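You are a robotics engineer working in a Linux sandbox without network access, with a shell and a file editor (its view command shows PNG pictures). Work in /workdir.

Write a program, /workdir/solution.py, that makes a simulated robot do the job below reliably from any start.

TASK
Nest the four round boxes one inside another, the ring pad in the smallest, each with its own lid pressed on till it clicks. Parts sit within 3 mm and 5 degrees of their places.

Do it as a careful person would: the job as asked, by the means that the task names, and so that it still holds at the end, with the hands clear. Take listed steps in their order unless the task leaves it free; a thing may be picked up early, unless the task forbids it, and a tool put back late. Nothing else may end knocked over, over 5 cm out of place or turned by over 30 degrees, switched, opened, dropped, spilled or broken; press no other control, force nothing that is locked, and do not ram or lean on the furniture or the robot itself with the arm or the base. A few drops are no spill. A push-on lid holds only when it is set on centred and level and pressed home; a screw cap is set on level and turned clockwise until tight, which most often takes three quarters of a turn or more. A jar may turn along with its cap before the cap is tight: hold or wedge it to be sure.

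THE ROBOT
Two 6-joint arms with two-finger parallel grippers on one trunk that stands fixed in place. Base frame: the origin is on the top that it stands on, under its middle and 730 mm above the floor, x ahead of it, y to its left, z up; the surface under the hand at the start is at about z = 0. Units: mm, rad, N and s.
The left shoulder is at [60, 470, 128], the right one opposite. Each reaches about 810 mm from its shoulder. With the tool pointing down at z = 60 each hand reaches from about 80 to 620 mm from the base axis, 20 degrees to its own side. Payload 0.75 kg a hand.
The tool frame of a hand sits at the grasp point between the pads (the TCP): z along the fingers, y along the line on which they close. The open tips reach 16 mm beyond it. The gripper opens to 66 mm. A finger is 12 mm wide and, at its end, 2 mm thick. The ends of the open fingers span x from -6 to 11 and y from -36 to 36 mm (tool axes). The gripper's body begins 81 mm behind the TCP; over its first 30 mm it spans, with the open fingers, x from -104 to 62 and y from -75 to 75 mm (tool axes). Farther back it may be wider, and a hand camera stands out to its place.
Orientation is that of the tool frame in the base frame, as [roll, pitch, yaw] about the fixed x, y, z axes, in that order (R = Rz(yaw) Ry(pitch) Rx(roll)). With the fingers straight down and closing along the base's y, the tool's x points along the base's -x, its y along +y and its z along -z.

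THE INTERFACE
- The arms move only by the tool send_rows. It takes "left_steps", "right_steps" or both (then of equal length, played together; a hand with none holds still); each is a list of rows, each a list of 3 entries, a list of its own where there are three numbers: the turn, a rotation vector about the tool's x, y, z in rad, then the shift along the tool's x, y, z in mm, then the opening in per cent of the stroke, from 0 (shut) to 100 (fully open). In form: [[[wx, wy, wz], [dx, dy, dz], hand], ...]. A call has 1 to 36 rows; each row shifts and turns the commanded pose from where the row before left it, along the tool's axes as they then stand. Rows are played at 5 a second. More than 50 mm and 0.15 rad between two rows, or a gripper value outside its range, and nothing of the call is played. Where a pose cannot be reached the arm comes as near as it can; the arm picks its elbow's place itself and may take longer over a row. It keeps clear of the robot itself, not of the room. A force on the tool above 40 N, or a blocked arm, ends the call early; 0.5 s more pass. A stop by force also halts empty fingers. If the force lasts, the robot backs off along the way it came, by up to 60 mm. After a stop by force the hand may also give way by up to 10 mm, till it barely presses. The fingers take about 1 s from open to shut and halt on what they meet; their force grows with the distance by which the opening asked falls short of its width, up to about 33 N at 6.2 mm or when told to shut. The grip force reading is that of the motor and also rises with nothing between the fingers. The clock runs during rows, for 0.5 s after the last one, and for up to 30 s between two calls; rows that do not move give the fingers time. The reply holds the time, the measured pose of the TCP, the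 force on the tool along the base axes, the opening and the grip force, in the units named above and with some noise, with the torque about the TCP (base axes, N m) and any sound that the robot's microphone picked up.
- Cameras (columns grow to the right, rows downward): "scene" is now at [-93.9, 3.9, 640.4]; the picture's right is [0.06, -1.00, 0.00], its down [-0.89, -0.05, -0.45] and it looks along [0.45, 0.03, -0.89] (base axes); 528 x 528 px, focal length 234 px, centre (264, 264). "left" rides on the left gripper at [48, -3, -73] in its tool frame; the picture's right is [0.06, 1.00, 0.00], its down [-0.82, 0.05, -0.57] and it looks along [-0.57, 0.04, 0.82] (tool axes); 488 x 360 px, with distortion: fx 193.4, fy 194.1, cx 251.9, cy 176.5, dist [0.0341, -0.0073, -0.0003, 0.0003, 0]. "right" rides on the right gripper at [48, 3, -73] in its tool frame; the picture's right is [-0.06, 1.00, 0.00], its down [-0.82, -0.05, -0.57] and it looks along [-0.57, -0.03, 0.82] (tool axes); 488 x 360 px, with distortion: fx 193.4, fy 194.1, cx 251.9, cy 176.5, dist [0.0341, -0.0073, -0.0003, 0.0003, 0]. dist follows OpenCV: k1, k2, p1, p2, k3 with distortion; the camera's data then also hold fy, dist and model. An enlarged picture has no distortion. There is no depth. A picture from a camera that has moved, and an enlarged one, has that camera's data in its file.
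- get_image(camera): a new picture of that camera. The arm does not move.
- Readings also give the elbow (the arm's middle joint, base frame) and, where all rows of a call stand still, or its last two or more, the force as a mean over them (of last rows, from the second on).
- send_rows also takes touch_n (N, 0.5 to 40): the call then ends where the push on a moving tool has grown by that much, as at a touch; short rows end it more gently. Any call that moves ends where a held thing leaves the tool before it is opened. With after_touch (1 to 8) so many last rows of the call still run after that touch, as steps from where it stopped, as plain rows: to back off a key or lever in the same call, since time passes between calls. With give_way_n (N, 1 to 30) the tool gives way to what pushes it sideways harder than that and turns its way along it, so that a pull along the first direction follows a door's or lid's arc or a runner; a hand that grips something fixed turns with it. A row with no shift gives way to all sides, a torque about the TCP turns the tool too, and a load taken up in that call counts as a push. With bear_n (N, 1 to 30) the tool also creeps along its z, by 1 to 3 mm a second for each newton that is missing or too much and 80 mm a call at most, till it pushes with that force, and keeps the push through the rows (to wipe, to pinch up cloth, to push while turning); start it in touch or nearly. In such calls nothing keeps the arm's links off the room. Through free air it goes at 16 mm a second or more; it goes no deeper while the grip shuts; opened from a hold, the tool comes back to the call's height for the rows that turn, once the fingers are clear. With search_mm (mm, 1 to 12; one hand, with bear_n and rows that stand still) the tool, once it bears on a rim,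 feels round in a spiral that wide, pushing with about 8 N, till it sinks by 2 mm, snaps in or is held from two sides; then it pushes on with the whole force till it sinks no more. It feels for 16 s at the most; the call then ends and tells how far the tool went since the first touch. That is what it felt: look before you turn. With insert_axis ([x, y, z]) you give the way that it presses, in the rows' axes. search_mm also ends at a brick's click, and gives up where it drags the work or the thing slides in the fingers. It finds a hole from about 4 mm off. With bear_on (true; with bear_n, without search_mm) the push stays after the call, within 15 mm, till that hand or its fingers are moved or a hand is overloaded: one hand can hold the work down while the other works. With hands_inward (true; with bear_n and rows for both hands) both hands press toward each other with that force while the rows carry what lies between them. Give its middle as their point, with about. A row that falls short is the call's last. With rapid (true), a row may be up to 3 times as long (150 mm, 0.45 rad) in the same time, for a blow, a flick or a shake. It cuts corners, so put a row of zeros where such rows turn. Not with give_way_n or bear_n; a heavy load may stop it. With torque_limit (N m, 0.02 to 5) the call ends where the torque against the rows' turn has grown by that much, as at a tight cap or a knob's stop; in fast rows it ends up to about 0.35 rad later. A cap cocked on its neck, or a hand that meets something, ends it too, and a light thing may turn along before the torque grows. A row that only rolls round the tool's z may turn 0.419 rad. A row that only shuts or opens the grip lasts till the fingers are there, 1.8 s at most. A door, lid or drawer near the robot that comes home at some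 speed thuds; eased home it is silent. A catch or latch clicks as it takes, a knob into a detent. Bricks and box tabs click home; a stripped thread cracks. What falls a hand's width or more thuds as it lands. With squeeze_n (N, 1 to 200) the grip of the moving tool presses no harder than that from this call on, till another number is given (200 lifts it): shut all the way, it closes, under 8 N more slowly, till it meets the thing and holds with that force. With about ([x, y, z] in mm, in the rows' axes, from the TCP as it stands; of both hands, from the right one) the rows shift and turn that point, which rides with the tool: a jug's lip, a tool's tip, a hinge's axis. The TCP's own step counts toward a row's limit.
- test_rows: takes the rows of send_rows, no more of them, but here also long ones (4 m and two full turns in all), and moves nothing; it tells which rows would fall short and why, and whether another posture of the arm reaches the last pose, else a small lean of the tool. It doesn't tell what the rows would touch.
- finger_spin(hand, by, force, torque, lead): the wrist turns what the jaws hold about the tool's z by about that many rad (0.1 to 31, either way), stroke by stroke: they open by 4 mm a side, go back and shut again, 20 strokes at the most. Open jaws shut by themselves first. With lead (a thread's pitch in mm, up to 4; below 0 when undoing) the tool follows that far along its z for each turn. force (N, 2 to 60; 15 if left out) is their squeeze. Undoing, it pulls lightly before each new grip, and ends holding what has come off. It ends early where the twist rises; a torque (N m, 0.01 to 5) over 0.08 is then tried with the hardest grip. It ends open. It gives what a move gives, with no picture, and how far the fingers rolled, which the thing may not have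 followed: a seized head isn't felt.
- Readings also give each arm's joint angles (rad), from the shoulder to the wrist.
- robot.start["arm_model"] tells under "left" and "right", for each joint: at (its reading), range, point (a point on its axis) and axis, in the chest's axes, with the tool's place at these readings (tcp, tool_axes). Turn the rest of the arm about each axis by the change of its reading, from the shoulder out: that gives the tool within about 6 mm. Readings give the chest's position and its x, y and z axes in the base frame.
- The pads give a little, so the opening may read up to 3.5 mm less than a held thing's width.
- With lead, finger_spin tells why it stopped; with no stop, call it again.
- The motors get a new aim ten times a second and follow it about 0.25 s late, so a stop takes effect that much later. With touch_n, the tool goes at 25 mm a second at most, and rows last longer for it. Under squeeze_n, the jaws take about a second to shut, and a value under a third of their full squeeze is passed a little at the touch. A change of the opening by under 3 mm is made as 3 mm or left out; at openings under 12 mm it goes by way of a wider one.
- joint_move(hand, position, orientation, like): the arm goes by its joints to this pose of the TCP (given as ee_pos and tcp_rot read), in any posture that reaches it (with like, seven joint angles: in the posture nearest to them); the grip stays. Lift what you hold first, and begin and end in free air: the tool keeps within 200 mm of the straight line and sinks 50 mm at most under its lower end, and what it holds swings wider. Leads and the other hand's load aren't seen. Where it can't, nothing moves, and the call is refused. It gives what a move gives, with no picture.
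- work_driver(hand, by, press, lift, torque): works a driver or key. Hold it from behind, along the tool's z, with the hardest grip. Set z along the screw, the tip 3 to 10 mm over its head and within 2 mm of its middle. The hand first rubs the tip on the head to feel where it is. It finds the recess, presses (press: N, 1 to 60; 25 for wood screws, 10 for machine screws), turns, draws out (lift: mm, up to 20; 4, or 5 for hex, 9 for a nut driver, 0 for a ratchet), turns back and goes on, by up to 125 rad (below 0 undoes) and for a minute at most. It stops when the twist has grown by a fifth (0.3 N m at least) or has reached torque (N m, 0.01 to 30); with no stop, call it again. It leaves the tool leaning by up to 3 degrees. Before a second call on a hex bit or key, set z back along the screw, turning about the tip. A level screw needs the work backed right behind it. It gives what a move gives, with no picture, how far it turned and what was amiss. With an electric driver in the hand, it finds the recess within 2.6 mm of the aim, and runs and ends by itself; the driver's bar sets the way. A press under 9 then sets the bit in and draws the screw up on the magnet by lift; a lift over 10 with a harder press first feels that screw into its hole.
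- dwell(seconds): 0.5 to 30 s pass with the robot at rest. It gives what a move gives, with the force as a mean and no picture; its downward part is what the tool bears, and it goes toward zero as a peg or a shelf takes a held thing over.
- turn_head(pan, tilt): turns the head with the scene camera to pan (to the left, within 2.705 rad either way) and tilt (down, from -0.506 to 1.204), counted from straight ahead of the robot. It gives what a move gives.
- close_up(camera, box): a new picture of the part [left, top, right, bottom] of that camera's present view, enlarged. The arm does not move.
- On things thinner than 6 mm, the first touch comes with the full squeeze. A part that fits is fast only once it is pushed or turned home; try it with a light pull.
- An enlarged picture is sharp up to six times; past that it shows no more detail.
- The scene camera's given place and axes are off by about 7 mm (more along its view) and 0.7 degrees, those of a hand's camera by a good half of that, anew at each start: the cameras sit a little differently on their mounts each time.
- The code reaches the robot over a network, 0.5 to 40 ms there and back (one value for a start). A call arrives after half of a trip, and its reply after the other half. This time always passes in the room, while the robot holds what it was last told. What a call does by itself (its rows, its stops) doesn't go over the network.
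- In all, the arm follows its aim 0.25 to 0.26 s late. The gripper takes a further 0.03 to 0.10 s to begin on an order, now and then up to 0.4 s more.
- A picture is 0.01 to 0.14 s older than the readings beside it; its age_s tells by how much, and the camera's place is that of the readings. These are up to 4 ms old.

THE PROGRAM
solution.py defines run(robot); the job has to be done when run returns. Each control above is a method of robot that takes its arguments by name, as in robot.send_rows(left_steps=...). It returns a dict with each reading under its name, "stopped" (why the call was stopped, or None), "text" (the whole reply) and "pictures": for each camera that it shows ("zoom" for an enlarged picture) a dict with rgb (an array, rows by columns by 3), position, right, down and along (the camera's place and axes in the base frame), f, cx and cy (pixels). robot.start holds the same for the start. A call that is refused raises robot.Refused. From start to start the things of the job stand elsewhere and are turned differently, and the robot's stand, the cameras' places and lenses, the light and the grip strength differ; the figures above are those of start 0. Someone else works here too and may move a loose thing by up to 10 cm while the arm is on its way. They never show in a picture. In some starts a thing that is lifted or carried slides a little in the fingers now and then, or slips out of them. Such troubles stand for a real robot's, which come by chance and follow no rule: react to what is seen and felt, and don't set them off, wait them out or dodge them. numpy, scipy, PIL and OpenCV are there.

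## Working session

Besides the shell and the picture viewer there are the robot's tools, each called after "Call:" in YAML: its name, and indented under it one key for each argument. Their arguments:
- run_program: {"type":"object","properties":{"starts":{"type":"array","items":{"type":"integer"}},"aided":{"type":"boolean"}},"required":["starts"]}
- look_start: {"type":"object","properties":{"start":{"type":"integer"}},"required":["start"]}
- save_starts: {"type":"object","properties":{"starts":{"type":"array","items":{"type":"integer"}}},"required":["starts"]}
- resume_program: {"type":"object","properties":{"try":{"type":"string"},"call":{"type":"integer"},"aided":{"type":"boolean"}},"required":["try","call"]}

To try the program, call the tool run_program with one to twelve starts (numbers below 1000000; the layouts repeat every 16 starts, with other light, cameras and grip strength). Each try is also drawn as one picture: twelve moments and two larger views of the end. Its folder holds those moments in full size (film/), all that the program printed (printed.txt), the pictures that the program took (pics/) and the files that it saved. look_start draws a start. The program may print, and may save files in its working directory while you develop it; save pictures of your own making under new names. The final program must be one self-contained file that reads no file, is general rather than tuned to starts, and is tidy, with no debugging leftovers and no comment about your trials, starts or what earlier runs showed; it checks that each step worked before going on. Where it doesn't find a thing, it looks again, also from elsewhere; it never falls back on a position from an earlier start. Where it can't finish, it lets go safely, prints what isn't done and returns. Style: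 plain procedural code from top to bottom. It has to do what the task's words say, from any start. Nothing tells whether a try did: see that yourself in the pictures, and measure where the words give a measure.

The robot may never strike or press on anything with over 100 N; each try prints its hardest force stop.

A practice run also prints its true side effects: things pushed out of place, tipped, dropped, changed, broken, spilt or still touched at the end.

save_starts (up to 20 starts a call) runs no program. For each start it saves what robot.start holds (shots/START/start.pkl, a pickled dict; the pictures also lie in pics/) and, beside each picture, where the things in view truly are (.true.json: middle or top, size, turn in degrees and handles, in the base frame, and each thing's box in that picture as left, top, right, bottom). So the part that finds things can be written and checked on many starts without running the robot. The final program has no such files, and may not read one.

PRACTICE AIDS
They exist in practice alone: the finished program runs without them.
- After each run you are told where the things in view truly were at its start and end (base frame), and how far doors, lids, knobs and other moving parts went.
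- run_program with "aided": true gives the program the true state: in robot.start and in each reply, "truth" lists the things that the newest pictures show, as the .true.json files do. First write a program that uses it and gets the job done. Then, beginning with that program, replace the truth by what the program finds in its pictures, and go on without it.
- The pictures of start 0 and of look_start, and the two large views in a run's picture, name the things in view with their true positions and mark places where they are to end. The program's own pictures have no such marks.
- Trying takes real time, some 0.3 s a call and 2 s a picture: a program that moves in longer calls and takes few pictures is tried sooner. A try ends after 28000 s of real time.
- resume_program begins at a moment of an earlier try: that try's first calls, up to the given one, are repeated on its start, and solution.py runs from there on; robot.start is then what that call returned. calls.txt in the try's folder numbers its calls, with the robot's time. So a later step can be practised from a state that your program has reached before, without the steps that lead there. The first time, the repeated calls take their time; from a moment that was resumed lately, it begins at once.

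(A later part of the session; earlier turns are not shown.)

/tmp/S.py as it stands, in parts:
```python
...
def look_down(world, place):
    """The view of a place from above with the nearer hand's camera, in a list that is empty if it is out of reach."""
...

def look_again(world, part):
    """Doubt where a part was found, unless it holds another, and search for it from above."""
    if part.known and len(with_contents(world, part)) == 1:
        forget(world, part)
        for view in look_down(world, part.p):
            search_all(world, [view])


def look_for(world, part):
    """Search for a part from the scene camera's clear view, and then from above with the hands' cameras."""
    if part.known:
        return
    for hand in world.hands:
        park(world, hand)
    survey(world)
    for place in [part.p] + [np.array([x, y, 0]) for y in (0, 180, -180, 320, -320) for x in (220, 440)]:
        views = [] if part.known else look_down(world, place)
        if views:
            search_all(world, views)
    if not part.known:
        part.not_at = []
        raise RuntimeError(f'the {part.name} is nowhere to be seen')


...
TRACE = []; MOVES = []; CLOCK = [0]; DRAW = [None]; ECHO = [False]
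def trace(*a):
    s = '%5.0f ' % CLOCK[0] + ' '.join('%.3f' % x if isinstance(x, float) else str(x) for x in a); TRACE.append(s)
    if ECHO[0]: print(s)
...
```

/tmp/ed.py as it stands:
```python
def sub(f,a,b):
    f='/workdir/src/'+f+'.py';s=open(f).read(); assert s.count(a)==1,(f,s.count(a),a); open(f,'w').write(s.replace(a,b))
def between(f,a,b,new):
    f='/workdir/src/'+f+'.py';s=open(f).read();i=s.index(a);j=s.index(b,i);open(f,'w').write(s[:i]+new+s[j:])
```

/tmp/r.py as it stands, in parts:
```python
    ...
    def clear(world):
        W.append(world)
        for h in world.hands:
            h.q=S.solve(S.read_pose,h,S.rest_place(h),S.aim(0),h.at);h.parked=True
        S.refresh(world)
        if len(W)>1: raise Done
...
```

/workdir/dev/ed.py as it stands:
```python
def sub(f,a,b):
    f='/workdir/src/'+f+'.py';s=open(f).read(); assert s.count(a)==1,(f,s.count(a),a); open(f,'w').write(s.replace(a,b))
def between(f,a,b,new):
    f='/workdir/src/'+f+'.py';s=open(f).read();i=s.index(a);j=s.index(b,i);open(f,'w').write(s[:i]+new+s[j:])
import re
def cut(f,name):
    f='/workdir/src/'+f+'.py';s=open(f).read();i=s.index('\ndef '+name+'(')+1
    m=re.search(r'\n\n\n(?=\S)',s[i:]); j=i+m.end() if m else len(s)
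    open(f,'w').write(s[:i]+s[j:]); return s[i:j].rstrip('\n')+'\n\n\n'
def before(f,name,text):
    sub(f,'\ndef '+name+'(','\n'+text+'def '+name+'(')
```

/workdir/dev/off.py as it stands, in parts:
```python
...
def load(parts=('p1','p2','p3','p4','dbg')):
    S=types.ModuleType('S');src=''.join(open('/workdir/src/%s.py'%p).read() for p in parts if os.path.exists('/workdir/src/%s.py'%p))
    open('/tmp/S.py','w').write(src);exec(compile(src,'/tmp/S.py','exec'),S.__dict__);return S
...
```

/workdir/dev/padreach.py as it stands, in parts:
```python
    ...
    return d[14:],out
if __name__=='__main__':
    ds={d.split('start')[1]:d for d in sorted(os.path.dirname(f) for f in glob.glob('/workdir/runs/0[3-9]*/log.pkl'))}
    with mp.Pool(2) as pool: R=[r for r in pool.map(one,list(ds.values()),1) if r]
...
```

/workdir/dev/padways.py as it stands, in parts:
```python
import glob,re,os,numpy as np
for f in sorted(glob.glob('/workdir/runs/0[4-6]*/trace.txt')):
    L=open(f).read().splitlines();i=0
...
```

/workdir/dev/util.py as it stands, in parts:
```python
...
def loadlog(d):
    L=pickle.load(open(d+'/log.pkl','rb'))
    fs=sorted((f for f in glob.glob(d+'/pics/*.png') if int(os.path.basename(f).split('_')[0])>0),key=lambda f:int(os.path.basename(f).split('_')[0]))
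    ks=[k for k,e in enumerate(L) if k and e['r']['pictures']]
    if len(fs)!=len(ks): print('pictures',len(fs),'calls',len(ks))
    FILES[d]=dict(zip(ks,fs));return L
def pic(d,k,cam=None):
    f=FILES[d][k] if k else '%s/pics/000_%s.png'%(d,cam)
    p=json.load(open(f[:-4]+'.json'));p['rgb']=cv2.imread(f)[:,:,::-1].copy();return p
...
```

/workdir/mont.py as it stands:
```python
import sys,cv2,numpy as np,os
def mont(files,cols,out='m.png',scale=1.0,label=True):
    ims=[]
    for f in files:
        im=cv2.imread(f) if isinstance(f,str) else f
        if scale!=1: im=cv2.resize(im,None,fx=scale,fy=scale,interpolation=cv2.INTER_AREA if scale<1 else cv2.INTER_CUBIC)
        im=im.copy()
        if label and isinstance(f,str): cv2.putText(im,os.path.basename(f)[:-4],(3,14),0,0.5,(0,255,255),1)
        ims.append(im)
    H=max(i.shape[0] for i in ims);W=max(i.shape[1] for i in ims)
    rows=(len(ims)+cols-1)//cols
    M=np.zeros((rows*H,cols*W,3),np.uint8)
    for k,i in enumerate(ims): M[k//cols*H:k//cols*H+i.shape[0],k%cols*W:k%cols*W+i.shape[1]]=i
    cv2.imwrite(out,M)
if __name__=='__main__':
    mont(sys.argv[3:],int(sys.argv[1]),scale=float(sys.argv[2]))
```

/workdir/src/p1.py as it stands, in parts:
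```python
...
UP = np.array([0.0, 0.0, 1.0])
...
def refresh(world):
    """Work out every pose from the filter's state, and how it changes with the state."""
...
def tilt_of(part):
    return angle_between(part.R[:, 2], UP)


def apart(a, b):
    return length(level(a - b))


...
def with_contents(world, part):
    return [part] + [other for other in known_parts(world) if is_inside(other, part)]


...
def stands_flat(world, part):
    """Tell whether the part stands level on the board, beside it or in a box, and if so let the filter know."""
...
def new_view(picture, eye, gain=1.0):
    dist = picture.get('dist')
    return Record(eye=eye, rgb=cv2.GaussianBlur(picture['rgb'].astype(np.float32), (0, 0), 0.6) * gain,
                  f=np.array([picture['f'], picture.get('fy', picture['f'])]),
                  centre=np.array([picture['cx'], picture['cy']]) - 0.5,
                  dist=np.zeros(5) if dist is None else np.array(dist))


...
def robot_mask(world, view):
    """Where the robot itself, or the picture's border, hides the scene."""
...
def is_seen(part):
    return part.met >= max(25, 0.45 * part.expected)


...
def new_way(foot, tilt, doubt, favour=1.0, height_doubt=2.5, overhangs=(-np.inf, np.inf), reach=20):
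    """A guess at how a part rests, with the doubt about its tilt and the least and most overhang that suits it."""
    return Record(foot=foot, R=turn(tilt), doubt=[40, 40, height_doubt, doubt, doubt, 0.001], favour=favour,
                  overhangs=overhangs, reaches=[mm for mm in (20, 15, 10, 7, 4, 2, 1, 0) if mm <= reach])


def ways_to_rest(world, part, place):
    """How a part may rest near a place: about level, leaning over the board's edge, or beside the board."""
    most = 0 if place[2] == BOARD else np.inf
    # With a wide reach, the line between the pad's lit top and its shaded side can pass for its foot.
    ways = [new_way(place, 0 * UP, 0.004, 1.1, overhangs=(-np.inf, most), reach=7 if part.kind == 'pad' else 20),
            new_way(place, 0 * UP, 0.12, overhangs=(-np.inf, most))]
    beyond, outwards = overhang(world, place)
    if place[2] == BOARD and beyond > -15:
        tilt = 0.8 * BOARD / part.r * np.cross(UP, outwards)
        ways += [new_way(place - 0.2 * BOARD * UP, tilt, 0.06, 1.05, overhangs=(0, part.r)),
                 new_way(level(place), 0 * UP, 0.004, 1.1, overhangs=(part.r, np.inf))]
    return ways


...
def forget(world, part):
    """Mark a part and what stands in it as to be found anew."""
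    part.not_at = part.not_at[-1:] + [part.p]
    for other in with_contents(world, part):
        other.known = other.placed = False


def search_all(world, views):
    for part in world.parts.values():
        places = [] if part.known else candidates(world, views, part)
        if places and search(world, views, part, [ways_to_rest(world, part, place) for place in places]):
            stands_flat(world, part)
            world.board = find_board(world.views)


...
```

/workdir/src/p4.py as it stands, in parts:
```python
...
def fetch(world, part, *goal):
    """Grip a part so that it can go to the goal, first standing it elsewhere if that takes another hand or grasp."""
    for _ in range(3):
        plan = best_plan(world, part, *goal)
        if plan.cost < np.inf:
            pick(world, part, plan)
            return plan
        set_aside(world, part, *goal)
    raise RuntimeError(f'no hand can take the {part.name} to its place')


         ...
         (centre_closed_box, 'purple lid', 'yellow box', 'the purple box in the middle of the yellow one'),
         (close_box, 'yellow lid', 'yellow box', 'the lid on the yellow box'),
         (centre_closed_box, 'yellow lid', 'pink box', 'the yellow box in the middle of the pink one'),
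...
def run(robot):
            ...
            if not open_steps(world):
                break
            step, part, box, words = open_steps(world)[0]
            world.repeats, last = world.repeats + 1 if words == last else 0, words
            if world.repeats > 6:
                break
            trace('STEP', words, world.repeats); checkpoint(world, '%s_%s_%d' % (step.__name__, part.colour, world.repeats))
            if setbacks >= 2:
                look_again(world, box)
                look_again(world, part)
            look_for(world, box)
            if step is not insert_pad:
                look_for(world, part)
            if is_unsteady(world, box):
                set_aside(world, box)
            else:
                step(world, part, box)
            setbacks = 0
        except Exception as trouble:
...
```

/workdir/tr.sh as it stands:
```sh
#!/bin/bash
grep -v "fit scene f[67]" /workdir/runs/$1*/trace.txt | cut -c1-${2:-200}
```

Call:
run_program:
  starts: [812007,812002,812004,812009,812010,812000]
  aided: true

```text
start 812007: the program ran to its end; ended at 757 s after 322 calls; force stops 0; side effects: none; picture: runs/063_start812007/film.png
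truly, at the start (base frame, mm): pink round box middle [246.0, -269.0, 45.0], turned -157.0 degrees; yellow round box middle [479.0, 212.0, 34.0], turned -131.0 degrees; purple round box middle [206.0, 89.0, 22.0], turned 124.0 degrees; ring pad middle [230.0, -9.0, 20.0], turned 103.0 degrees; teal round lid middle [280.0, 344.0, 28.0], turned -42.0 degrees; pink round lid middle [432.0, -281.0, 25.0], turned 139.0 degrees; yellow round lid middle [486.0, 356.0, 23.0], turned -148.0 degrees; purple round lid middle [480.0, 79.0, 23.0], turned 104.0 degrees; teal round box middle [345.0, 55.0, 57.0], turned -90.0 degrees; round box board middle [345.0, 55.0, 5.0], turned 90.0 degrees
truly, at the end (base frame, mm): pink round box middle [355.0, 54.0, 48.0], turned -119.0 degrees; yellow round box middle [356.0, 61.0, 40.0], turned -148.0 degrees; purple round box middle [358.0, 59.0, 31.0], turned 139.0 degrees; teal round lid middle [280.0, 344.0, 28.0], turned -42.0 degrees; pink round lid middle [432.0, -282.0, 25.0], turned 139.0 degrees; yellow round lid middle [487.0, 356.0, 23.0], turned -148.0 degrees; purple round lid middle [358.0, 59.0, 47.0], turned 153.0 degrees; teal round box middle [345.0, 52.0, 57.0], turned -92.0 degrees; round box board middle [345.0, 55.0, 5.0], turned 90.0 degrees
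Setback: no hand can take the grey pad to its place
Setback: no hand can take the grey pad to its place
Setback: injected
Setback: injected
Setback: injected
Setback: injected
Setback: injected
Setback: injected
Setback: injected
Setback: injected
Setback: no hand can take the yellow box to its place
Setback: no hand can take the yellow box to its place
Setback: no hand can take the yellow box to its place
Setback: no hand can take the yellow box to its place
Setback: no hand can take the yellow box to its place
Setback: no hand can take the yellow box to its place
Setback: no hand can take the yellow box to its place
Not done: the yellow box in the pink one
Not done: the lid on the yellow box
Not done: the yellow box in the middle of the pink one
Not done: the lid on the pink box
Not done: the pink box in the middle of the teal one
Not done: the lid on the teal box

start 812002: the program ran to its end; ended at 859 s after 503 calls; force stops 0; side effects: none; picture: runs/063_start812002/film.png
truly, at the start (base frame, mm): pink round box middle [249.0, -391.0, 43.0], turned 157.0 degrees; yellow round box middle [486.0, 102.0, 34.0], turned 10.0 degrees; purple round box middle [204.0, -128.0, 22.0], turned 159.0 degrees; ring pad middle [237.0, 45.0, 20.0], turned 89.0 degrees; teal round lid middle [289.0, 256.0, 28.0], turned -72.0 degrees; pink round lid middle [484.0, -298.0, 26.0], turned -35.0 degrees; yellow round lid middle [480.0, 264.0, 23.0], turned -47.0 degrees; purple round lid middle [306.0, -182.0, 23.0], turned -19.0 degrees; teal round box middle [345.0, -45.0, 57.0], turned -90.0 degrees; round box board middle [345.0, -45.0, 5.0], turned 90.0 degrees
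truly, at the end (base frame, mm): teal round lid middle [345.0, -44.0, 103.0], turned -89.0 degrees; teal round box middle [345.0, -44.0, 57.0], turned -91.0 degrees; round box board middle [345.0, -45.0, 5.0], turned 90.0 degrees
Setback: no hand can take the grey pad to its place
Setback: no hand can take the grey pad to its place
Setback: injected
Setback: injected
Setback: injected
Setback: injected
Setback: the pink box is not where it should be
Setback: injected
Setback: injected
Setback: injected
Setback: injected
Setback: no hand can take the yellow box to its place
Setback: no hand can take the yellow box to its place
Setback: injected
Setback: injected
Setback: injected
Setback: injected
Setback: injected
Setback: injected
Setback: injected
Setback: injected
Setback: injected
Setback: injected

start 812004: the program ran to its end; ended at 931 s after 560 calls; force stops 0; side effects: none; picture: runs/063_start812004/film.png
truly, at the start (base frame, mm): pink round box middle [173.0, -255.0, 45.0], turned 161.0 degrees; yellow round box middle [449.0, 114.0, 34.0], turned 92.0 degrees; purple round box middle [151.0, -38.0, 22.0], turned 177.0 degrees; ring pad middle [149.0, 58.0, 20.0], turned 69.0 degrees; teal round lid middle [233.0, 240.0, 28.0], turned -90.0 degrees; pink round lid middle [387.0, -182.0, 26.0], turned 103.0 degrees; yellow round lid middle [393.0, 354.0, 22.0], turned 113.0 degrees; purple round lid middle [366.0, -337.0, 20.0], turned -168.0 degrees; teal round box middle [295.0, 5.0, 57.0], turned -90.0 degrees; round box board middle [295.0, 5.0, 5.0], turned 90.0 degrees
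truly, at the end (base frame, mm): teal round lid middle [295.0, 6.0, 103.0], turned -100.0 degrees
Setback: no hand can take the grey pad to its place
Setback: no hand can take the grey pad to its place
Setback: injected
Setback: injected
Setback: the purple box is not where it should be
Setback: the purple lid is nowhere to be seen
Setback: the purple box is not where it should be
Setback: injected
Setback: injected
Setback: injected
Setback: injected
Setback: injected
Setback: injected
Setback: no hand can take the yellow box to its place
Setback: no hand can take the yellow box to its place
Setback: injected
Setback: injected
Setback: injected
Setback: injected
Setback: injected
Setback: injected
Setback: the right arm was stopped: stopped in row 9 (right hand): the held thing left the tool; the commanded pose is now the measured one
Setback: injected
Setback: injected
Setback: injected
Setback: injected

start 812009: the program ran to its end; ended at 465 s after 167 calls; force stops 0; side effects: none; picture: runs/063_start812009/film.png
truly, at the start (base frame, mm): pink round box middle [204.0, -212.0, 45.0], turned 162.0 degrees; yellow round box middle [486.0, 155.0, 34.0], turned -7.0 degrees; purple round box middle [201.0, -93.0, 22.0], turned -114.0 degrees; ring pad middle [212.0, 9.0, 20.0], turned 126.0 degrees; teal round lid middle [270.0, 321.0, 28.0], turned -61.0 degrees; pink round lid middle [448.0, -273.0, 26.0], turned -54.0 degrees; yellow round lid middle [493.0, 330.0, 21.0], turned -35.0 degrees; purple round lid middle [495.0, -4.0, 23.0], turned -151.0 degrees; teal round box middle [345.0, 5.0, 57.0], turned -90.0 degrees; round box board middle [345.0, 5.0, 5.0], turned 90.0 degrees
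truly, at the end (base frame, mm): pink round box middle [204.0, -212.0, 45.0], turned 162.0 degrees; yellow round box middle [486.0, 155.0, 34.0], turned -7.0 degrees; purple round box middle [201.0, -93.0, 22.0], turned -114.0 degrees; ring pad middle [201.0, -94.0, 23.0], turned 168.0 degrees; teal round lid middle [270.0, 321.0, 28.0], turned -61.0 degrees; pink round lid middle [448.0, -273.0, 26.0], turned -54.0 degrees; yellow round lid middle [493.0, 330.0, 21.0], turned -35.0 degrees; purple round lid middle [495.0, -4.0, 23.0], turned -151.0 degrees
Setback: no hand can take the grey pad to its place
Setback: no hand can take the grey pad to its place
Setback: no hand can take the grey pad to its place
Setback: injected
Setback: injected
Setback: the purple box is not where it should be
Setback: the purple box is not where it should be
Setback: the purple box is not where it should be
Setback: the purple box is not where it should be
Setback: the purple box is not where it should be
Not done: the lid on the purple box
Not done: the pink box in the teal one
Not done: the yellow box in the pink one
Not done: the purple box in the middle of the yellow one
Not done: the lid on the yellow box
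Not done: the yellow box in the middle of the pink one
Not done: the lid on the pink box
Not done: the pink box in the middle of the teal one
Not done: the lid on the teal box

start 812010: the program ran to its end; ended at 869 s after 490 calls; force stops 0; side effects: none; picture: runs/063_start812010/film.png
truly, at the start (base frame, mm): pink round box middle [202.0, -271.0, 45.0], turned -104.0 degrees; yellow round box middle [420.0, 203.0, 34.0], turned 169.0 degrees; purple round box middle [160.0, 37.0, 22.0], turned -93.0 degrees; ring pad middle [170.0, 110.0, 20.0], turned -90.0 degrees; teal round lid middle [233.0, 240.0, 28.0], turned -90.0 degrees; pink round lid middle [373.0, -277.0, 26.0], turned -74.0 degrees; yellow round lid middle [403.0, 331.0, 25.0], turned -128.0 degrees; purple round lid middle [413.0, -57.0, 23.0], turned 2.0 degrees; teal round box middle [295.0, 5.0, 57.0], turned -90.0 degrees; round box board middle [295.0, 5.0, 5.0], turned 90.0 degrees
truly, at the end (base frame, mm): teal round lid middle [294.0, 5.0, 103.0], turned -101.0 degrees
Setback: no hand can take the grey pad to its place
Setback: no hand can take the grey pad to its place
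Setback: injected
Setback: injected
Setback: injected
Setback: injected
Setback: injected
Setback: injected
Setback: injected
Setback: injected
Setback: no hand can take the yellow box to its place
Setback: no hand can take the yellow box to its place
Setback: no hand can take the yellow box to its place
Setback: no hand can take the yellow box to its place
Setback: injected
Setback: injected
Setback: injected
Setback: injected
Setback: injected
Setback: injected
Setback: injected
Setback: injected
Setback: injected
Setback: injected

start 812000: the program ran to its end; ended at 389 s after 147 calls; force stops 0; side effects: none; picture: runs/063_start812000/film.png
truly, at the start (base frame, mm): pink round box middle [151.0, -274.0, 45.0], turned 16.0 degrees; yellow round box middle [401.0, 136.0, 34.0], turned -106.0 degrees; purple round box middle [118.0, -97.0, 22.0], turned 144.0 degrees; ring pad middle [100.0, -25.0, 20.0], turned -48.0 degrees; teal round lid middle [177.0, 292.0, 28.0], turned -169.0 degrees; pink round lid middle [354.0, -170.0, 26.0], turned 98.0 degrees; yellow round lid middle [348.0, 330.0, 25.0], turned 98.0 degrees; purple round lid middle [402.0, 10.0, 23.0], turned -98.0 degrees; teal round box middle [245.0, 5.0, 57.0], turned -90.0 degrees; round box board middle [245.0, 5.0, 5.0], turned 90.0 degrees
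truly, at the end (base frame, mm): pink round box middle [151.0, -274.0, 45.0], turned 16.0 degrees; yellow round box middle [401.0, 136.0, 34.0], turned -106.0 degrees; purple round box middle [118.0, -97.0, 22.0], turned 144.0 degrees; ring pad middle [117.0, -98.0, 23.0], turned 8.0 degrees; teal round lid middle [177.0, 292.0, 28.0], turned -169.0 degrees; pink round lid middle [354.0, -170.0, 26.0], turned 98.0 degrees; yellow round lid middle [348.0, 330.0, 25.0], turned 98.0 degrees; purple round lid middle [402.0, 10.0, 23.0], turned -98.0 degrees
Setback: no hand can take the grey pad to its place
Setback: no hand can take the grey pad to its place
Setback: injected
Setback: injected
Setback: the purple box does not lie as it seemed to
Setback: the purple box does not lie as it seemed to
Setback: the purple box does not lie as it seemed to
Setback: the purple box does not lie as it seemed to
Setback: the purple box does not lie as it seemed to
Not done: the lid on the purple box
Not done: the pink box in the teal one
Not done: the yellow box in the pink one
Not done: the purple box in the middle of the yellow one
Not done: the lid on the yellow box
Not done: the yellow box in the middle of the pink one
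Not done: the lid on the pink box
Not done: the pink box in the middle of the teal one
Not done: the lid on the teal box
```

```bash
cd /workdir && for s in 812009 812000; do echo == $s; ./tr.sh 063_start$s 150 | grep -v "   move\|    fit\|   dz \(pink\|yellow\|teal\)\|CHECKP\|   board" | awk '/STEP the lid on the purple box 2/{f=1} f' | head -32; done
```

```text
== 812009
  237 STEP the lid on the purple box 2
  242     way purple box [346.06   2.08  12.  ] [0. 0.] 0/0 beyond -157.944 score 0.000
  242     way purple box [346.06   2.08  12.  ] [0. 0.] 0/0 beyond -157.944 score 0.000
  242     way purple box [ 202.94 -214.88   11.99] [0. 0.] 0/12 beyond -18.942 score 0.000
  242     way purple box [ 202.94 -214.88   11.99] [0. 0.] 0/12 beyond -18.942 score 0.000
  242     way purple box [487.91 151.64  12.  ] [0. 0.] 0/0 beyond -16.094 score 0.000
  242     way purple box [487.91 151.64  12.  ] [0. 0.] 0/0 beyond -16.094 score 0.000
  247     cand purple box [495. -10.   9.] 0.550
  247     cand purple box [505.   0.   9.] 0.383
  247     cand purple box [530. -20.   9.] 0.283
  247     cand purple box [495.  25.   9.] 0.269
  247     cand purple box [480.  25.   9.] 0.256
  247     cand purple box [530.  -5.   9.] 0.216
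  247     way purple box [493.43 -11.53  11.24] [0. 0.] 85/161 beyond -10.566 score 93.500
  247     way purple box [492.28 -13.9   11.07] [ 84. 305.] 113/163 beyond -11.718 score 113.000
  247     way purple box [491.14 -10.97   9.19] [363. -18.] 115/177 beyond -12.861 score 84.525
  247     way purple box [498.82 -10.11   1.22] [ 0. -0.] 72/156 beyond -5.180 score 55.440
  247     way purple box [493.47 -11.42  11.17] [0. 0.] 84/158 beyond -10.535 score 92.400
  247     way purple box [491.23 -11.65  10.23] [333.  27.] 113/168 beyond -12.775 score 113.000
  247     way purple box [491.2  -10.95   9.17] [365. -17.] 113/177 beyond -12.800 score 83.055
  247     way purple box [498.83 -10.05   1.23] [ 0. -0.] 72/158 beyond -5.171 score 55.440
  247     way purple box [534.   -11.84   9.02] [0. 0.] 16/114 beyond 30.001 score 12.320
  247     way purple box [533.47 -12.64   9.03] [13. -3.] 18/114 beyond 29.468 score 12.600
  247     way purple box [521.87 -24.97   7.2 ] [326.  -4.] 17/118 beyond 17.870 score 17.850
  247     way purple box [538.11  -7.49   0.04] [0. 0.] 17/115 beyond 34.107 score 18.700
  247     way purple box [492.59  29.12   9.07] [-0.  0.] 15/116 beyond -11.411 score 16.500
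  247     way purple box [490.58  27.73   9.04] [-23.  39.] 16/115 beyond -13.419 score 16.000
  247     way purple box [493.62  30.13   7.19] [328.  -7.] 11/120 beyond -10.377 score 8.085
  247     way purple box [496.94  33.35   0.07] [-0.  0.] 15/117 beyond -7.062 score 11.550
  247     way purple box [492.57  29.14   9.09] [-0.  0.] 14/115 beyond -11.429 score 15.400
  247     way purple box [490.56  27.66   9.06] [-26.  40.] 16/115 beyond -13.438 score 16.000
  247     way purple box [534.04 -11.63   9.  ] [-0. -0.] 15/115 beyond 30.043 score 11.550
== 812000
  174 STEP the lid on the purple box 2
  179     cand purple box [400.  10.   9.] 0.550
  179     cand purple box [410.   0.   9.] 0.337
  179     cand purple box [435.   5.   9.] 0.293
  179     cand purple box [385. -25.   9.] 0.272
  179     cand purple box [435.  20.   9.] 0.255
  179     cand purple box [400. -30.   9.] 0.243
  179     way purple box [399.12   7.76   9.17] [-0.  0.] 87/147 beyond -4.875 score 95.700
  179     way purple box [402.57  11.57   8.81] [ -24. -345.] 97/168 beyond -1.432 score 97.000
  179     way purple box [396.61   6.88   7.01] [363. -41.] 107/171 beyond -7.395 score 82.044
  179     way purple box [400.1    3.44  -0.13] [0. 0.] 90/149 beyond -3.899 score 69.300
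  179     way purple box [398.44   7.34   9.04] [-0.  0.] 80/149 beyond -5.561 score 88.000
  179     way purple box [396.74   9.81   8.56] [ 311. -258.] 120/165 beyond -7.263 score 120.000
  179     way purple box [396.64   6.74   7.  ] [372. -49.] 103/170 beyond -7.361 score 79.159
  179     way purple box [400.14   3.37  -0.15] [0. 0.] 90/149 beyond -3.858 score 69.300
  179     way purple lid [243.65   3.22  12.  ] [0. 0.] 0/68 beyond -159.648 score 0.000
  179     way purple lid [243.65   3.22  12.  ] [0. 0.] 0/68 beyond -159.648 score 0.000
  179     way purple lid [ 147.44 -275.88   12.  ] [0. 0.] 0/0 beyond -50.116 score 0.000
  179     way purple lid [ 147.44 -275.88   12.  ] [0. 0.] 0/0 beyond -50.116 score 0.000
  179     way purple lid [400.71 133.74  12.  ] [0. 0.] 0/62 beyond -3.293 score 0.000
  179     way purple lid [400.71 133.74  12.  ] [0. 0.] 0/62 beyond -3.293 score 0.000
  185    dz purple box -2.986 0.418
  185     cand purple lid [115. -95.   9.] 0.317
  185     way purple lid [ 116.79 -101.38    8.81] [-0. -0.] 70/173 beyond -32.795 score 77.000
  185     way purple lid [117.94 -96.6    8.73] [201. -96.] 87/184 beyond -33.941 score 87.000
  185     way purple lid [243.64   3.22  12.  ] [0. 0.] 0/362 beyond -159.638 score 0.000
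  185     way purple lid [243.64   3.22  12.  ] [0. 0.] 0/362 beyond -159.638 score 0.000
  185     way purple lid [ 147.45 -275.88   12.  ] [0. 0.] 0/121 beyond -50.115 score 0.000
  185     way purple lid [ 147.45 -275.88   12.  ] [0. 0.] 0/121 beyond -50.115 score 0.000
  185     way purple lid [400.68 133.75  12.  ] [0. 0.] 0/59 beyond -3.322 score 0.000
  185     way purple lid [400.68 133.75  12.  ] [0. 0.] 0/59 beyond -3.322 score 0.000
  185 ASIDE purple box [ 240. -120.    9.] 2.546
```

```bash
cd /workdir && for s in 812007 812010; do echo == $s; ./tr.sh 063_start$s 150 | grep -v "   move\|    fit\|   dz .* lid\|CHECKP\|   board" | awk '/STEP the purple box in the middle of the yellow one 2/{f=1} f' | head -26; done
```

```text
== 812007
  478 STEP the purple box in the middle of the yellow one 2
  483     cand yellow box [360.    60.    15.03] 0.431
  483     cand yellow box [460.  35.   9.] 0.201
  483     way yellow box [353.47  65.37  22.87] [-1.  1.] 167/201 beyond -150.526 score 183.700
  483     way yellow box [356.82  61.46  19.6 ] [-49.  59.] 190/217 beyond -147.185 score 190.000
  483    dz yellow box 4.564 0.077
  486     cand purple lid [210.  85.   9.] 0.496
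  486     cand purple lid [235. 100.   9.] 0.209
  486     way purple lid [204.8   91.71  23.73] [-0.  0.] 102/128 beyond -20.805 score 112.200
  486     way purple lid [205.31  90.82  22.34] [-21.  32.] 102/125 beyond -21.308 score 102.000
  486 PICK purple lid left lean 0.087 side 0 bearings -1.206 -0.943 cost 0.403
  490    purple lid 117/124 [205.27  90.85  24.02] axis [ 0. -0.]
  492    purple lid 113/119 [205.3   90.79  24.02] axis [ 0. -0.]
  496 gap 14.200 of 16.000
  499    purple lid 77/87 [204.9   90.35  53.35] axis [ 4. -0.] held [ 1.65  0.14 17.78] [-84.   1.]
  504    dz yellow box 0.999 0.128
  504    purple lid 135/153 [356.07  62.62 142.87] axis [-0.  3.] held [ 1.62  0.13 17.77] [-81.   2.]
  504    yellow box 171/290 [358.88  56.97  16.  ] axis [-64. 110.]
  508    dz yellow box 0.811 0.122
  508    purple lid 118/130 [358.16  56.71  90.84] axis [-5.  4.] held [ 1.41  0.11 18.15] [-73.   1.]
  508    yellow box 186/278 [359.03  57.14  15.81] axis [-65. 103.]
  511    dz yellow box 0.711 0.118
  511    purple lid 77/101 [357.68  57.16  53.58] axis [-5.  5.] held [ 1.32  0.11 17.98] [-63.   0.]
  511    yellow box 105/229 [359.03  57.11  15.71] axis [-63.  99.]
  514    dz yellow box 0.666 0.116
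  514    purple lid 79/103 [358.3   57.59  38.87] axis [-8. 12.] held [ 1.6   0.08 17.83] [-46.  -0.]
== 812010
  396 STEP the purple box in the middle of the yellow one 2
  402     cand yellow box [305.    10.    15.03] 0.492
  402     way yellow box [302.38  17.9   20.65] [-1.  1.] 131/203 beyond -155.624 score 144.100
  402     way yellow box [302.62  13.35  20.1 ] [-9. 81.] 177/207 beyond -155.381 score 177.000
  402    dz yellow box 5.063 0.082
  405    dz yellow box 4.229 0.090
  405     cand purple lid [165.  30.   9.] 0.484
  405     cand purple lid [135.  25.   9.] 0.224
  405     way purple lid [163.58  36.76  24.29] [-0.  0.] 100/127 beyond -25.578 score 110.000
  405     way purple lid [164.1   35.98  23.1 ] [-42.  26.] 99/126 beyond -26.096 score 99.000
  405 PICK purple lid left lean 0.087 side 0 bearings -1.336 -1.345 cost 0.553
  408    purple lid 116/123 [164.15  36.18  24.01] axis [ 0. -0.]
  411    purple lid 111/118 [164.05  35.92  24.02] axis [ 0. -0.]
  415 gap 14.200 of 16.000
  418    purple lid 73/82 [164.45  35.92  53.58] axis [-3.  2.] held [ 0.35 -0.12 17.26] [-80.  -1.]
  423    dz yellow box 1.575 0.102
  423    purple lid 114/124 [301.66  11.88 144.64] axis [  5. -11.] held [ 0.77 -0.06 16.38] [-96.   1.]
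  423    yellow box 164/307 [302.91  10.07  16.57] axis [ 13. 101.]
  427    dz yellow box 1.338 0.092
  427    purple lid 91/105 [302.54  11.34  92.09] axis [-0.  1.] held [ 0.7  -0.12 16.36] [-92.   2.]
  427    yellow box 135/240 [303.18   9.82  16.34] axis [ 9. 92.]
  430    purple lid 76/82 [302.66  10.49  54.57] axis [-0.  2.] held [ 0.73 -0.07 16.08] [-89.   1.]
  430    yellow box 83/191 [303.28   9.75  16.26] axis [ 6. 89.]
  432    dz yellow box 1.255 0.087
  432    purple lid 71/82 [302.28  11.29  38.86] axis [ 1. -2.] held [ 0.82 -0.05 15.97] [-90.   1.]
  432    yellow box 61/130 [303.26   9.77  16.25] axis [ 5. 87.]
```

```bash
cd /workdir/dev && python3 - <<'E'
from ed import *
between('p3','def look_again(','def look_for(','''def confirm(world, part):
    """Forget a part that neither the scene camera nor a view from above shows where it is thought to be."""
    if part.known and not is_seen(part):
        look_down(world, part.p)
        if not is_seen(part):
            forget(world, part)


''')
sub('p4',"""                look_again(world, box)
                look_again(world, part)
""","""                confirm(world, box)
                confirm(world, part)
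""")
E
python3 replay.py 063_start812009 242 242 | tail -3; cp /tmp/m.png /tmp/a.png; python3 replay.py 063_start812007 483 483 | tail -12;  python3 -c "
import cv2,numpy as np
a=cv2.imread('/tmp/a.png');b=cv2.imread('/tmp/m.png');print(a.shape,b.shape)
cv2.imwrite('/tmp/m.png',np.vstack([np.hstack([a[:476,:636],b[:476,:636]]),np.hstack([b[:476,636:],b[476:952,:636]])]))"
```

```text
  242     way purple box [487.91 151.64  12.  ] [0. 0.] 0/0 beyond -16.094 score 0.000
  242    fit right f193 
  242     way purple box [487.91 151.64  12.  ] [0. 0.] 0/0 beyond -16.094 score 0.000
Setback: injected
Setback: injected
Setback: injected
  483    fit left f193 teb:123/126 pib:167/224 pil:60/75
  483    dz pink lid -1.406 0.135
  483     cand yellow box [360.    60.    15.03] 0.431
  483     cand yellow box [460.  35.   9.] 0.201
  483    fit left f193 yeb:167/201
  483     way yellow box [353.47  65.37  22.87] [-1.  1.] 167/201 beyond -150.526 score 183.700
  483    fit left f193 yeb:190/217
  483     way yellow box [356.82  61.46  19.6 ] [-49.  59.] 190/217 beyond -147.185 score 190.000
  483    dz yellow box 4.564 0.077
(1428, 1272, 3) (952, 1272, 3)
```

View /tmp/m.png

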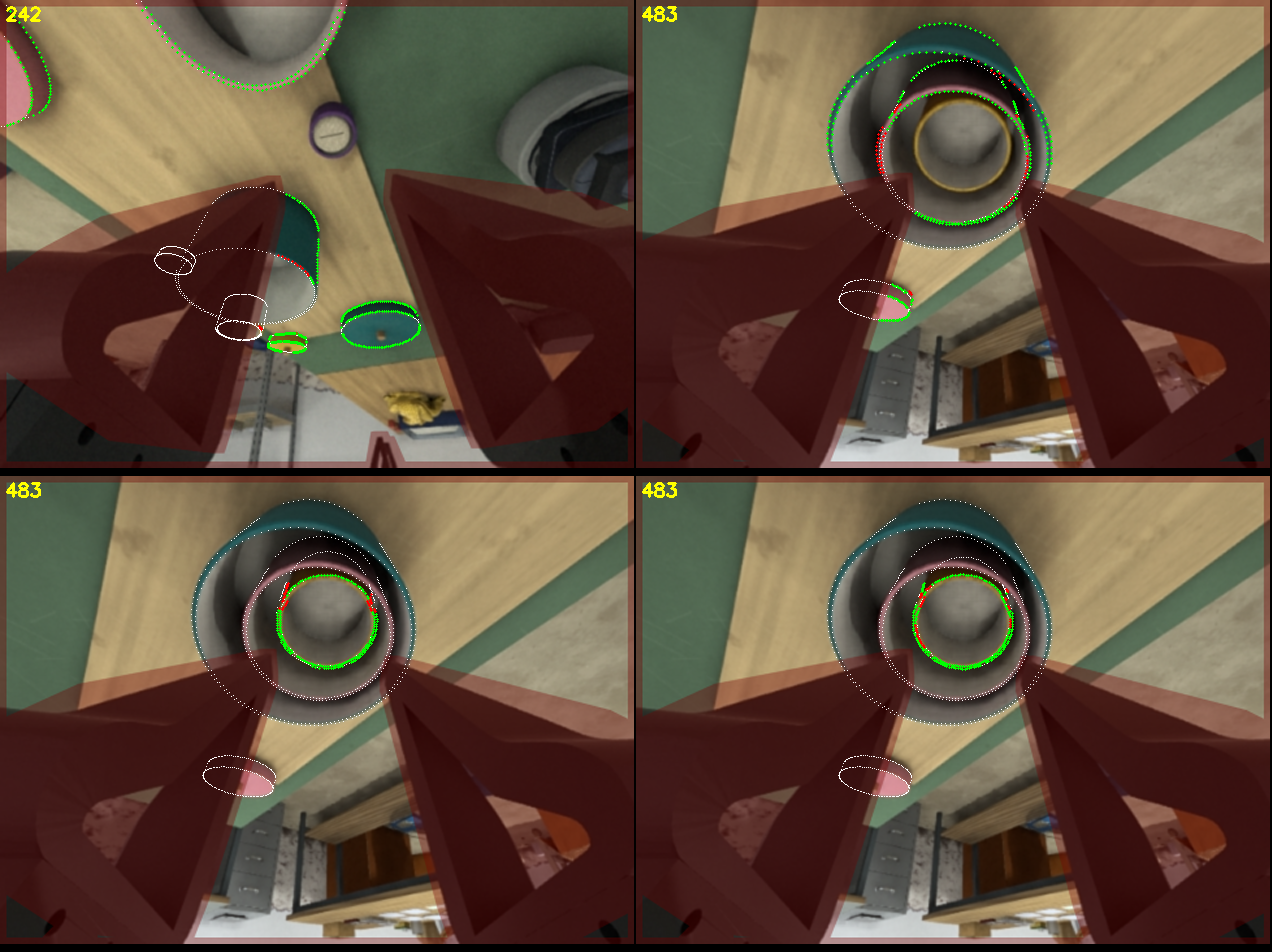

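```bash
cd /workdir/dev && cat > refind.py <<'E'
"""refind.py RUNGLOB... : at each checkpoint forget a small or nested part and search for it in the scene views"""
from off import *
import multiprocessing as mp, copy, re
VAR=[a for a in sys.argv[1:] if '=>' in a]
src=''.join(open('/workdir/src/%s.py'%p).read() for p in ('p1','p2','p3','p4','dbg'))
for v in VAR:
    a,b=v.split('=>');assert src.count(a)==1,a;src=src.replace(a,b)
S=types.ModuleType('S');exec(compile(src,'S','exec'),S.__dict__)
WANT={'close_box_purple_0':['purple box'],'nest_open_box_yellow_0':['pink box'],'centre_closed_box_purple_0':['yellow box','purple lid'],'close_box_yellow_0':['purple lid','teal box'],'centre_closed_box_yellow_0':['yellow lid'],'centre_closed_box_pink_0':['pink lid']}
def one(d):
    L=loadlog(d);out=[]
    for name,call in re.findall(r'CHECKPOINT (\S+) call (\d+)',open(d+'/trace.txt').read()):
        if name not in WANT: continue
        k=int(call)
        for n in WANT[name]:
            w,_=pickle.load(open('%s/cp_%s.pkl'%(d,name),'rb'));S.refresh(w)
            if n not in w.parts or not w.parts[n].known: continue
            w.views=[]
            for j in (k-1,k):
                v=S.new_view(pic(d,j),w.eye,w.gains['scene']);v.hidden=S.robot_mask(w,v);w.views.append(v)
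            was={p.name:p.p.copy() for p in S.with_contents(w,w.parts[n])}
            unknown=[p.name for p in w.parts.values() if not p.known]
            for u in unknown: del w.parts[u]
            S.forget(w,w.parts[n]);w.parts[n].not_at=[]
            S.search_all(w,w.views);S.TRACE.clear()
            for m,p0 in was.items():
                p=w.parts[m]
                res='lost' if not p.known else 'elsewhere' if S.apart(p.p,p0)>15 else 'off' if S.apart(p.p,p0)>3 else 'notflat' if not S.stands_flat(w,p) else 'ok'
                out.append((d[14:],name,n,m,res,(p.p-p0).round(1),round(S.tilt_of(p),2)))
    return out
if __name__=='__main__':
    ds=[d for g in sys.argv[1:] if '=>' not in g for d in sorted(glob.glob('/workdir/runs/'+g+'*')) if os.path.exists(d+'/log.pkl')]
    with mp.Pool(2) as pool: R=sum(pool.map(one,ds,1),[])
    pickle.dump(R,open('/tmp/refind.pkl','wb'))
    import collections
    C=collections.defaultdict(collections.Counter)
    for r in R: C[r[1:4]][r[4]]+=1
    for k,c in C.items(): print(k,dict(c))
E
time python3 refind.py 060_ 047_ 2>&1 | tail -20
```

```text
('close_box_purple_0', 'purple box', 'purple box') {'ok': 10, 'lost': 11, 'off': 1, 'notflat': 2}
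('nest_open_box_yellow_0', 'pink box', 'pink box') {'lost': 11, 'notflat': 8, 'ok': 2, 'off': 3}
('centre_closed_box_purple_0', 'yellow box', 'yellow box') {'off': 6, 'lost': 16, 'elsewhere': 1, 'notflat': 1}
('centre_closed_box_purple_0', 'purple lid', 'purple lid') {'ok': 24}
('close_box_yellow_0', 'purple lid', 'purple lid') {'off': 7, 'ok': 15, 'notflat': 2}
('close_box_yellow_0', 'teal box', 'teal box') {'ok': 24}
('close_box_yellow_0', 'teal box', 'pink box') {'ok': 23, 'off': 1}
('close_box_yellow_0', 'teal box', 'yellow box') {'ok': 24}
('close_box_yellow_0', 'teal box', 'purple lid') {'off': 7, 'ok': 14, 'notflat': 3}
('centre_closed_box_yellow_0', 'yellow lid', 'yellow lid') {'ok': 23, 'off': 1}
('centre_closed_box_pink_0', 'pink lid', 'pink lid') {'ok': 15, 'off': 3, 'notflat': 6}
real	2m10.643s
user	4m0.:00s
sys	0m10.860s
```

```bash
cd /workdir/dev && python3 - <<'E'
import pickle
R=pickle.load(open('/tmp/refind.pkl','rb'))
for key in ('close_box_purple_0','nest_open_box_yellow_0','centre_closed_box_purple_0'):
    print(key,' '.join('%s:%s'%(r[0].replace('_start','/'),r[4][:3]) for r in R if r[1]==key and 'box' in r[3]))
E
sed -e 's/S.search_all(w,w.views);S.TRACE.clear()/S.search_all(w,w.views);print(name,n,was[n]);print("\\n".join(l for l in S.TRACE if "fit" not in l)[:900]);S.TRACE.clear()/' refind.py > _r.py; python3 _r.py 060_start70005 | grep -A8 "^close_box_purple_0\|^nest_open_box_yellow_0\|^centre_closed_box_purple_0 yellow"; rm _r.py
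```

```text
close_box_purple_0 060/40006:ok 060/61035:ok 060/61041:los 060/61062:ok 060/61095:los 060/61111:los 060/61138:ok 060/61159:los 060/61173:ok 060/61176:ok 060/70005:ok 060/73004:los 047/40025:ok 047/40026:los 047/40027:ok 047/40028:los 047/40029:los 047/40030:ok 047/40031:off 047/40032:los 047/40033:los 047/40034:not 047/40035:not 047/40036:los
nest_open_box_yellow_0 060/40006:los 060/61035:not 060/61041:ok 060/61062:los 060/61095:los 060/61111:off 060/61138:los 060/61159:los 060/61173:los 060/61176:not 060/70005:los 060/73004:not 047/40025:los 047/40026:not 047/40027:not 047/40028:not 047/40029:not 047/40030:los 047/40031:off 047/40032:not 047/40033:los 047/40034:ok 047/40035:los 047/40036:off
centre_closed_box_purple_0 060/40006:off 060/61035:los 060/61041:los 060/61062:los 060/61095:off 060/61111:off 060/61138:off 060/61159:els 060/61173:los 060/61176:los 060/70005:los 060/73004:los 047/40025:los 047/40026:off 047/40027:los 047/40028:los 047/40029:los 047/40030:not 047/40031:los 047/40032:los 047/40033:los 047/40034:off 047/40035:los 047/40036:los
close_box_purple_0 purple box [ 200.03 -119.74    9.  ]
    0     cand purple box [ 205. -120.    9.] 0.812
    0     cand purple box [ 185. -115.    9.] 0.550
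    0     cand purple box [ 195. -130.    9.] 0.284
    0     way purple box [ 200.18 -119.68    8.91] [-0. -0.] 46/46 beyond -56.176 score 50.600
    0     way purple box [ 200.34 -119.66    8.94] [-23.  -6.] 46/46 beyond -56.343 score 46.000
nest_open_box_yellow_0 pink box [313.47   3.8   12.01]
    0     cand pink box [315.     5.    12.01] 0.511
    0     way pink box [314.77   3.41  12.01] [-0. -0.] 7/8 beyond -147.230 score 7.700
    0     way pink box [314.8    3.62  12.01] [-1. -6.] 6/8 beyond -147.203 score 6.000
    0     way pink box [304.72   4.87  12.01] [-0. -0.] 6/8 beyond -157.283 score 6.600
    0     way pink box [304.75   5.12  12.01] [-1. -5.] 6/7 beyond -157.254 score 6.000
centre_closed_box_purple_0 yellow box [321.49   5.4   15.02]
    0     cand yellow box [315.   0.  15.] 0.494
    0     way yellow box [314.53   4.72  15.  ] [-0.  0.] 3/6 beyond -147.469 score 3.300
    0     way yellow box [314.53   4.68  15.  ] [-0.  2.] 3/6 beyond -147.470 score 3.000
    0     way yellow box [313.2    4.61  15.  ] [ 0. -0.] 4/6 beyond -148.802 score 4.400
    0     way yellow box [313.2    4.57  15.  ] [-0.  1.] 3/6 beyond -148.805 score 3.000
centre_closed_box_purple_0 purple lid [ 198.62 -120.61   24.04]
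    0     cand purple lid [ 205. -125.    9.] 0.838
    0     cand purple lid [ 185. -140.    9.] 0.265
```

```bash
cd /workdir/dev && python3 - <<'E'
s=open('refind.py').read()
s=s.replace("""    for name,call in re.findall(r'CHECKPOINT (\\S+) call (\\d+)',open(d+'/trace.txt').read()):
        if name not in WANT: continue
        k=int(call)
        for n in WANT[name]:
""","""    for name,call in dict(re.findall(r'CHECKPOINT (\\S+) call (\\d+)',open(d+'/trace.txt').read())).items():
        if name[-1]!='1' or name[:-1]+'0' not in WANT: continue
        k=int(call)
        for n in WANT[name[:-1]+'0']:
""").replace("if n not in w.parts or not w.parts[n].known: continue","if n not in w.parts or not w.parts[n].known or not all(h.parked for h in w.hands) or not S.stands_flat(w,w.parts[n]) or not hasattr(w,'gains'): continue")
open('refind.py','w').write(s)
E
time python3 refind.py 03 04 05 06 2>&1 | tail -20; python3 - <<'E'
import pickle
for r in pickle.load(open('/tmp/refind.pkl','rb')):
    if r[4]!='ok': print(*r)
E
```

```text
('close_box_purple_1', 'purple box', 'purple box') {'ok': 8, 'notflat': 6}
('close_box_yellow_1', 'purple lid', 'purple lid') {'ok': 18, 'lost': 3, 'notflat': 1}
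('close_box_yellow_1', 'teal box', 'teal box') {'ok': 22}
('close_box_yellow_1', 'teal box', 'pink box') {'notflat': 10, 'ok': 12}
('close_box_yellow_1', 'teal box', 'yellow box') {'ok': 19, 'notflat': 2, 'off': 1}
('close_box_yellow_1', 'teal box', 'purple lid') {'ok': 21, 'lost': 1}
('close_box_yellow_1', 'teal box', 'yellow lid') {'lost': 2, 'elsewhere': 1}
('nest_open_box_yellow_1', 'pink box', 'pink box') {'notflat': 3, 'ok': 4}
('nest_open_box_yellow_1', 'pink box', 'yellow box') {'ok': 2, 'off': 2}
('nest_open_box_yellow_1', 'pink box', 'purple lid') {'ok': 4}
('centre_closed_box_purple_1', 'yellow box', 'yellow box') {'notflat': 3, 'ok': 1}
('centre_closed_box_purple_1', 'purple lid', 'purple lid') {'ok': 4}
('centre_closed_box_yellow_1', 'yellow lid', 'yellow lid') {'ok': 3}
('centre_closed_box_pink_1', 'pink lid', 'pink lid') {'ok': 2, 'off': 1}
033_start161 close_box_yellow_1 teal box pink box notflat [-1.2  0.1  2.8] 0.0
033_start162 close_box_yellow_1 teal box pink box notflat [-1.7  0.1  3.1] 0.0
033_start162 close_box_yellow_1 teal box yellow lid lost [ 0. -0. -0.] 0.55
033_start165 close_box_yellow_1 teal box pink box notflat [-1.6  0.1  3.3] 0.0
033_start167 close_box_yellow_1 purple lid purple lid lost [0. 0. 0.] 0.0
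033_start167 close_box_yellow_1 teal box pink box notflat [-1.4 -0.1  2.9] 0.0
033_start167 close_box_yellow_1 teal box yellow lid lost [ 0.  0. -0.] 0.72
033_start168 close_box_yellow_1 teal box yellow box notflat [-2.3  0.3  3.6] 0.0
033_start170 close_box_yellow_1 purple lid purple lid lost [0. 0. 0.] 0.0
033_start170 close_box_yellow_1 teal box yellow lid elsewhere [ 89.2 118.2 -29.8] 0.0
033_start171 close_box_yellow_1 teal box yellow box notflat [-1.7  0.2  2.9] 0.0
034_start172 close_box_yellow_1 teal box pink box notflat [-1.3  0.1  3.1] 0.0
034_start173 close_box_yellow_1 purple lid purple lid lost [0. 0. 0.] 0.0
034_start173 close_box_yellow_1 teal box yellow box off [-2.2 -2.5 -1. ] 0.21
034_start173 close_box_yellow_1 teal box purple lid lost [-0.  0.  0.] 0.0
034_start174 close_box_yellow_1 teal box pink box notflat [-1.3 -0.1  3.4] 0.0
034_start175 close_box_yellow_1 teal box pink box notflat [-2.3  0.1  3.6] 0.0
034_start178 close_box_yellow_1 purple lid purple lid notflat [ 2.9 -0.2 -0.6] 0.3
034_start178 close_box_yellow_1 teal box pink box notflat [-2.   0.3  3.6] 0.0
034_start181 nest_open_box_yellow_1 pink box pink box notflat [ 0.8 -0.3  3.1] 0.06
034_start181 close_box_yellow_1 teal box pink box notflat [-1.2 -0.   3.2] 0.0
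034_start183 close_box_yellow_1 teal box pink box notflat [-1.6 -0.3  3.3] 0.0
036_start144 close_box_purple_1 purple box purple box notflat [ 0.4 -0.2 -3.1] 0.07
036_start40024 nest_open_box_yellow_1 pink box pink box notflat [-1.5 -0.1  2.9] 0.0
045_start60061 close_box_purple_1 purple box purple box notflat [ 1.1 -0.2 -3.9] 0.05
060_start61173 nest_open_box_yellow_1 pink box pink box notflat [ 0.4 -0.2  3.3] 0.06
063_start812002 close_box_purple_1 purple box purple box notflat [-0.3 -0.1 -2.4] 0.11
063_start812002 centre_closed_box_purple_1 yellow box yellow box notflat [ 1.  -0.9  2.7] 0.09
063_start812004 close_box_purple_1 purple box purple box notflat [-0.4 -0.5 -1.6] 0.08
063_start812004 centre_closed_box_pink_1 pink lid pink lid off [ 3.7 -0.6 -1.2] 0.1
063_start812007 nest_open_box_yellow_1 pink box yellow box off [-1.9  3.6 -0.3] 0.0
063_start812007 centre_closed_box_purple_1 yellow box yellow box notflat [ 2.6 -0.1  1.7] 0.11
063_start812009 close_box_purple_1 purple box purple box notflat [ 0.1 -0.  -2.2] 0.1
063_start812010 close_box_purple_1 purple box purple box notflat [ 0.8 -0.2 -3.2] 0.07
063_start812010 nest_open_box_yellow_1 pink box yellow box off [ 0.4  3.7 -0.9] 0.0
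063_start812010 centre_closed_box_purple_1 yellow box yellow box notflat [-1.5 -0.1  3.6] 0.0
real	1m35.476s
user	2m56.678s
sys	0m6.778s
```

```bash
cd /workdir/dev && python3 - <<'E'
from ed import *
sub('p1',"""    ways = [new_way(place, 0 * UP, 0.004, 1.1, overhangs=(-np.inf, most), reach=7 if part.kind == 'pad' else 20),
            new_way(place, 0 * UP, 0.12, overhangs=(-np.inf, most))]
""","""    ways = [new_way(place, 0 * UP, 0.004, 1.1, 0.4, (-np.inf, most), 7 if part.kind == 'pad' else 20),
            new_way(place, 0 * UP, 0.12, 0.85, overhangs=(-np.inf, most))]
""")
E
cat > show.py <<'E'
import pickle
R=pickle.load(open('/tmp/refind.pkl','rb'));print(sum(r[4]=='ok' for r in R),'of',len(R))
for r in R:
    if r[4]!='ok': print(*r)
E
python3 refind.py 03 04 05 06 >/dev/null; python3 show.py; python3 refind.py 03 04 05 06 "0.12, 0.85,=>0.12, 1.0," > /dev/null; python3 show.py | head -1
```

```text
143 of 156
033_start162 close_box_yellow_1 teal box yellow lid lost [ 0. -0. -0.] 0.55
033_start167 close_box_yellow_1 purple lid purple lid lost [0. 0. 0.] 0.0
033_start167 close_box_yellow_1 teal box yellow lid elsewhere [ 98.1 100.5 -30.8] 0.32
033_start170 close_box_yellow_1 purple lid purple lid lost [0. 0. 0.] 0.0
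033_start170 close_box_yellow_1 teal box yellow lid elsewhere [ 89.4 118.2 -29.8] 0.0
034_start173 close_box_yellow_1 purple lid purple lid lost [0. 0. 0.] 0.0
034_start173 close_box_yellow_1 teal box purple lid lost [ 0. -0.  0.] 0.0
034_start181 nest_open_box_yellow_1 pink box pink box notflat [ 0.8 -0.3  3.1] 0.06
060_start61173 nest_open_box_yellow_1 pink box pink box notflat [ 0.4 -0.2  3.3] 0.06
063_start812002 centre_closed_box_purple_1 yellow box yellow box notflat [ 1.  -0.9  2.7] 0.09
063_start812007 nest_open_box_yellow_1 pink box yellow box off [-1.8  3.6 -0.3] 0.0
063_start812007 centre_closed_box_purple_1 yellow box yellow box notflat [ 2.6 -0.1  1.7] 0.11
063_start812010 nest_open_box_yellow_1 pink box yellow box off [ 0.4  3.6 -0.9] 0.0
135 of 156
```

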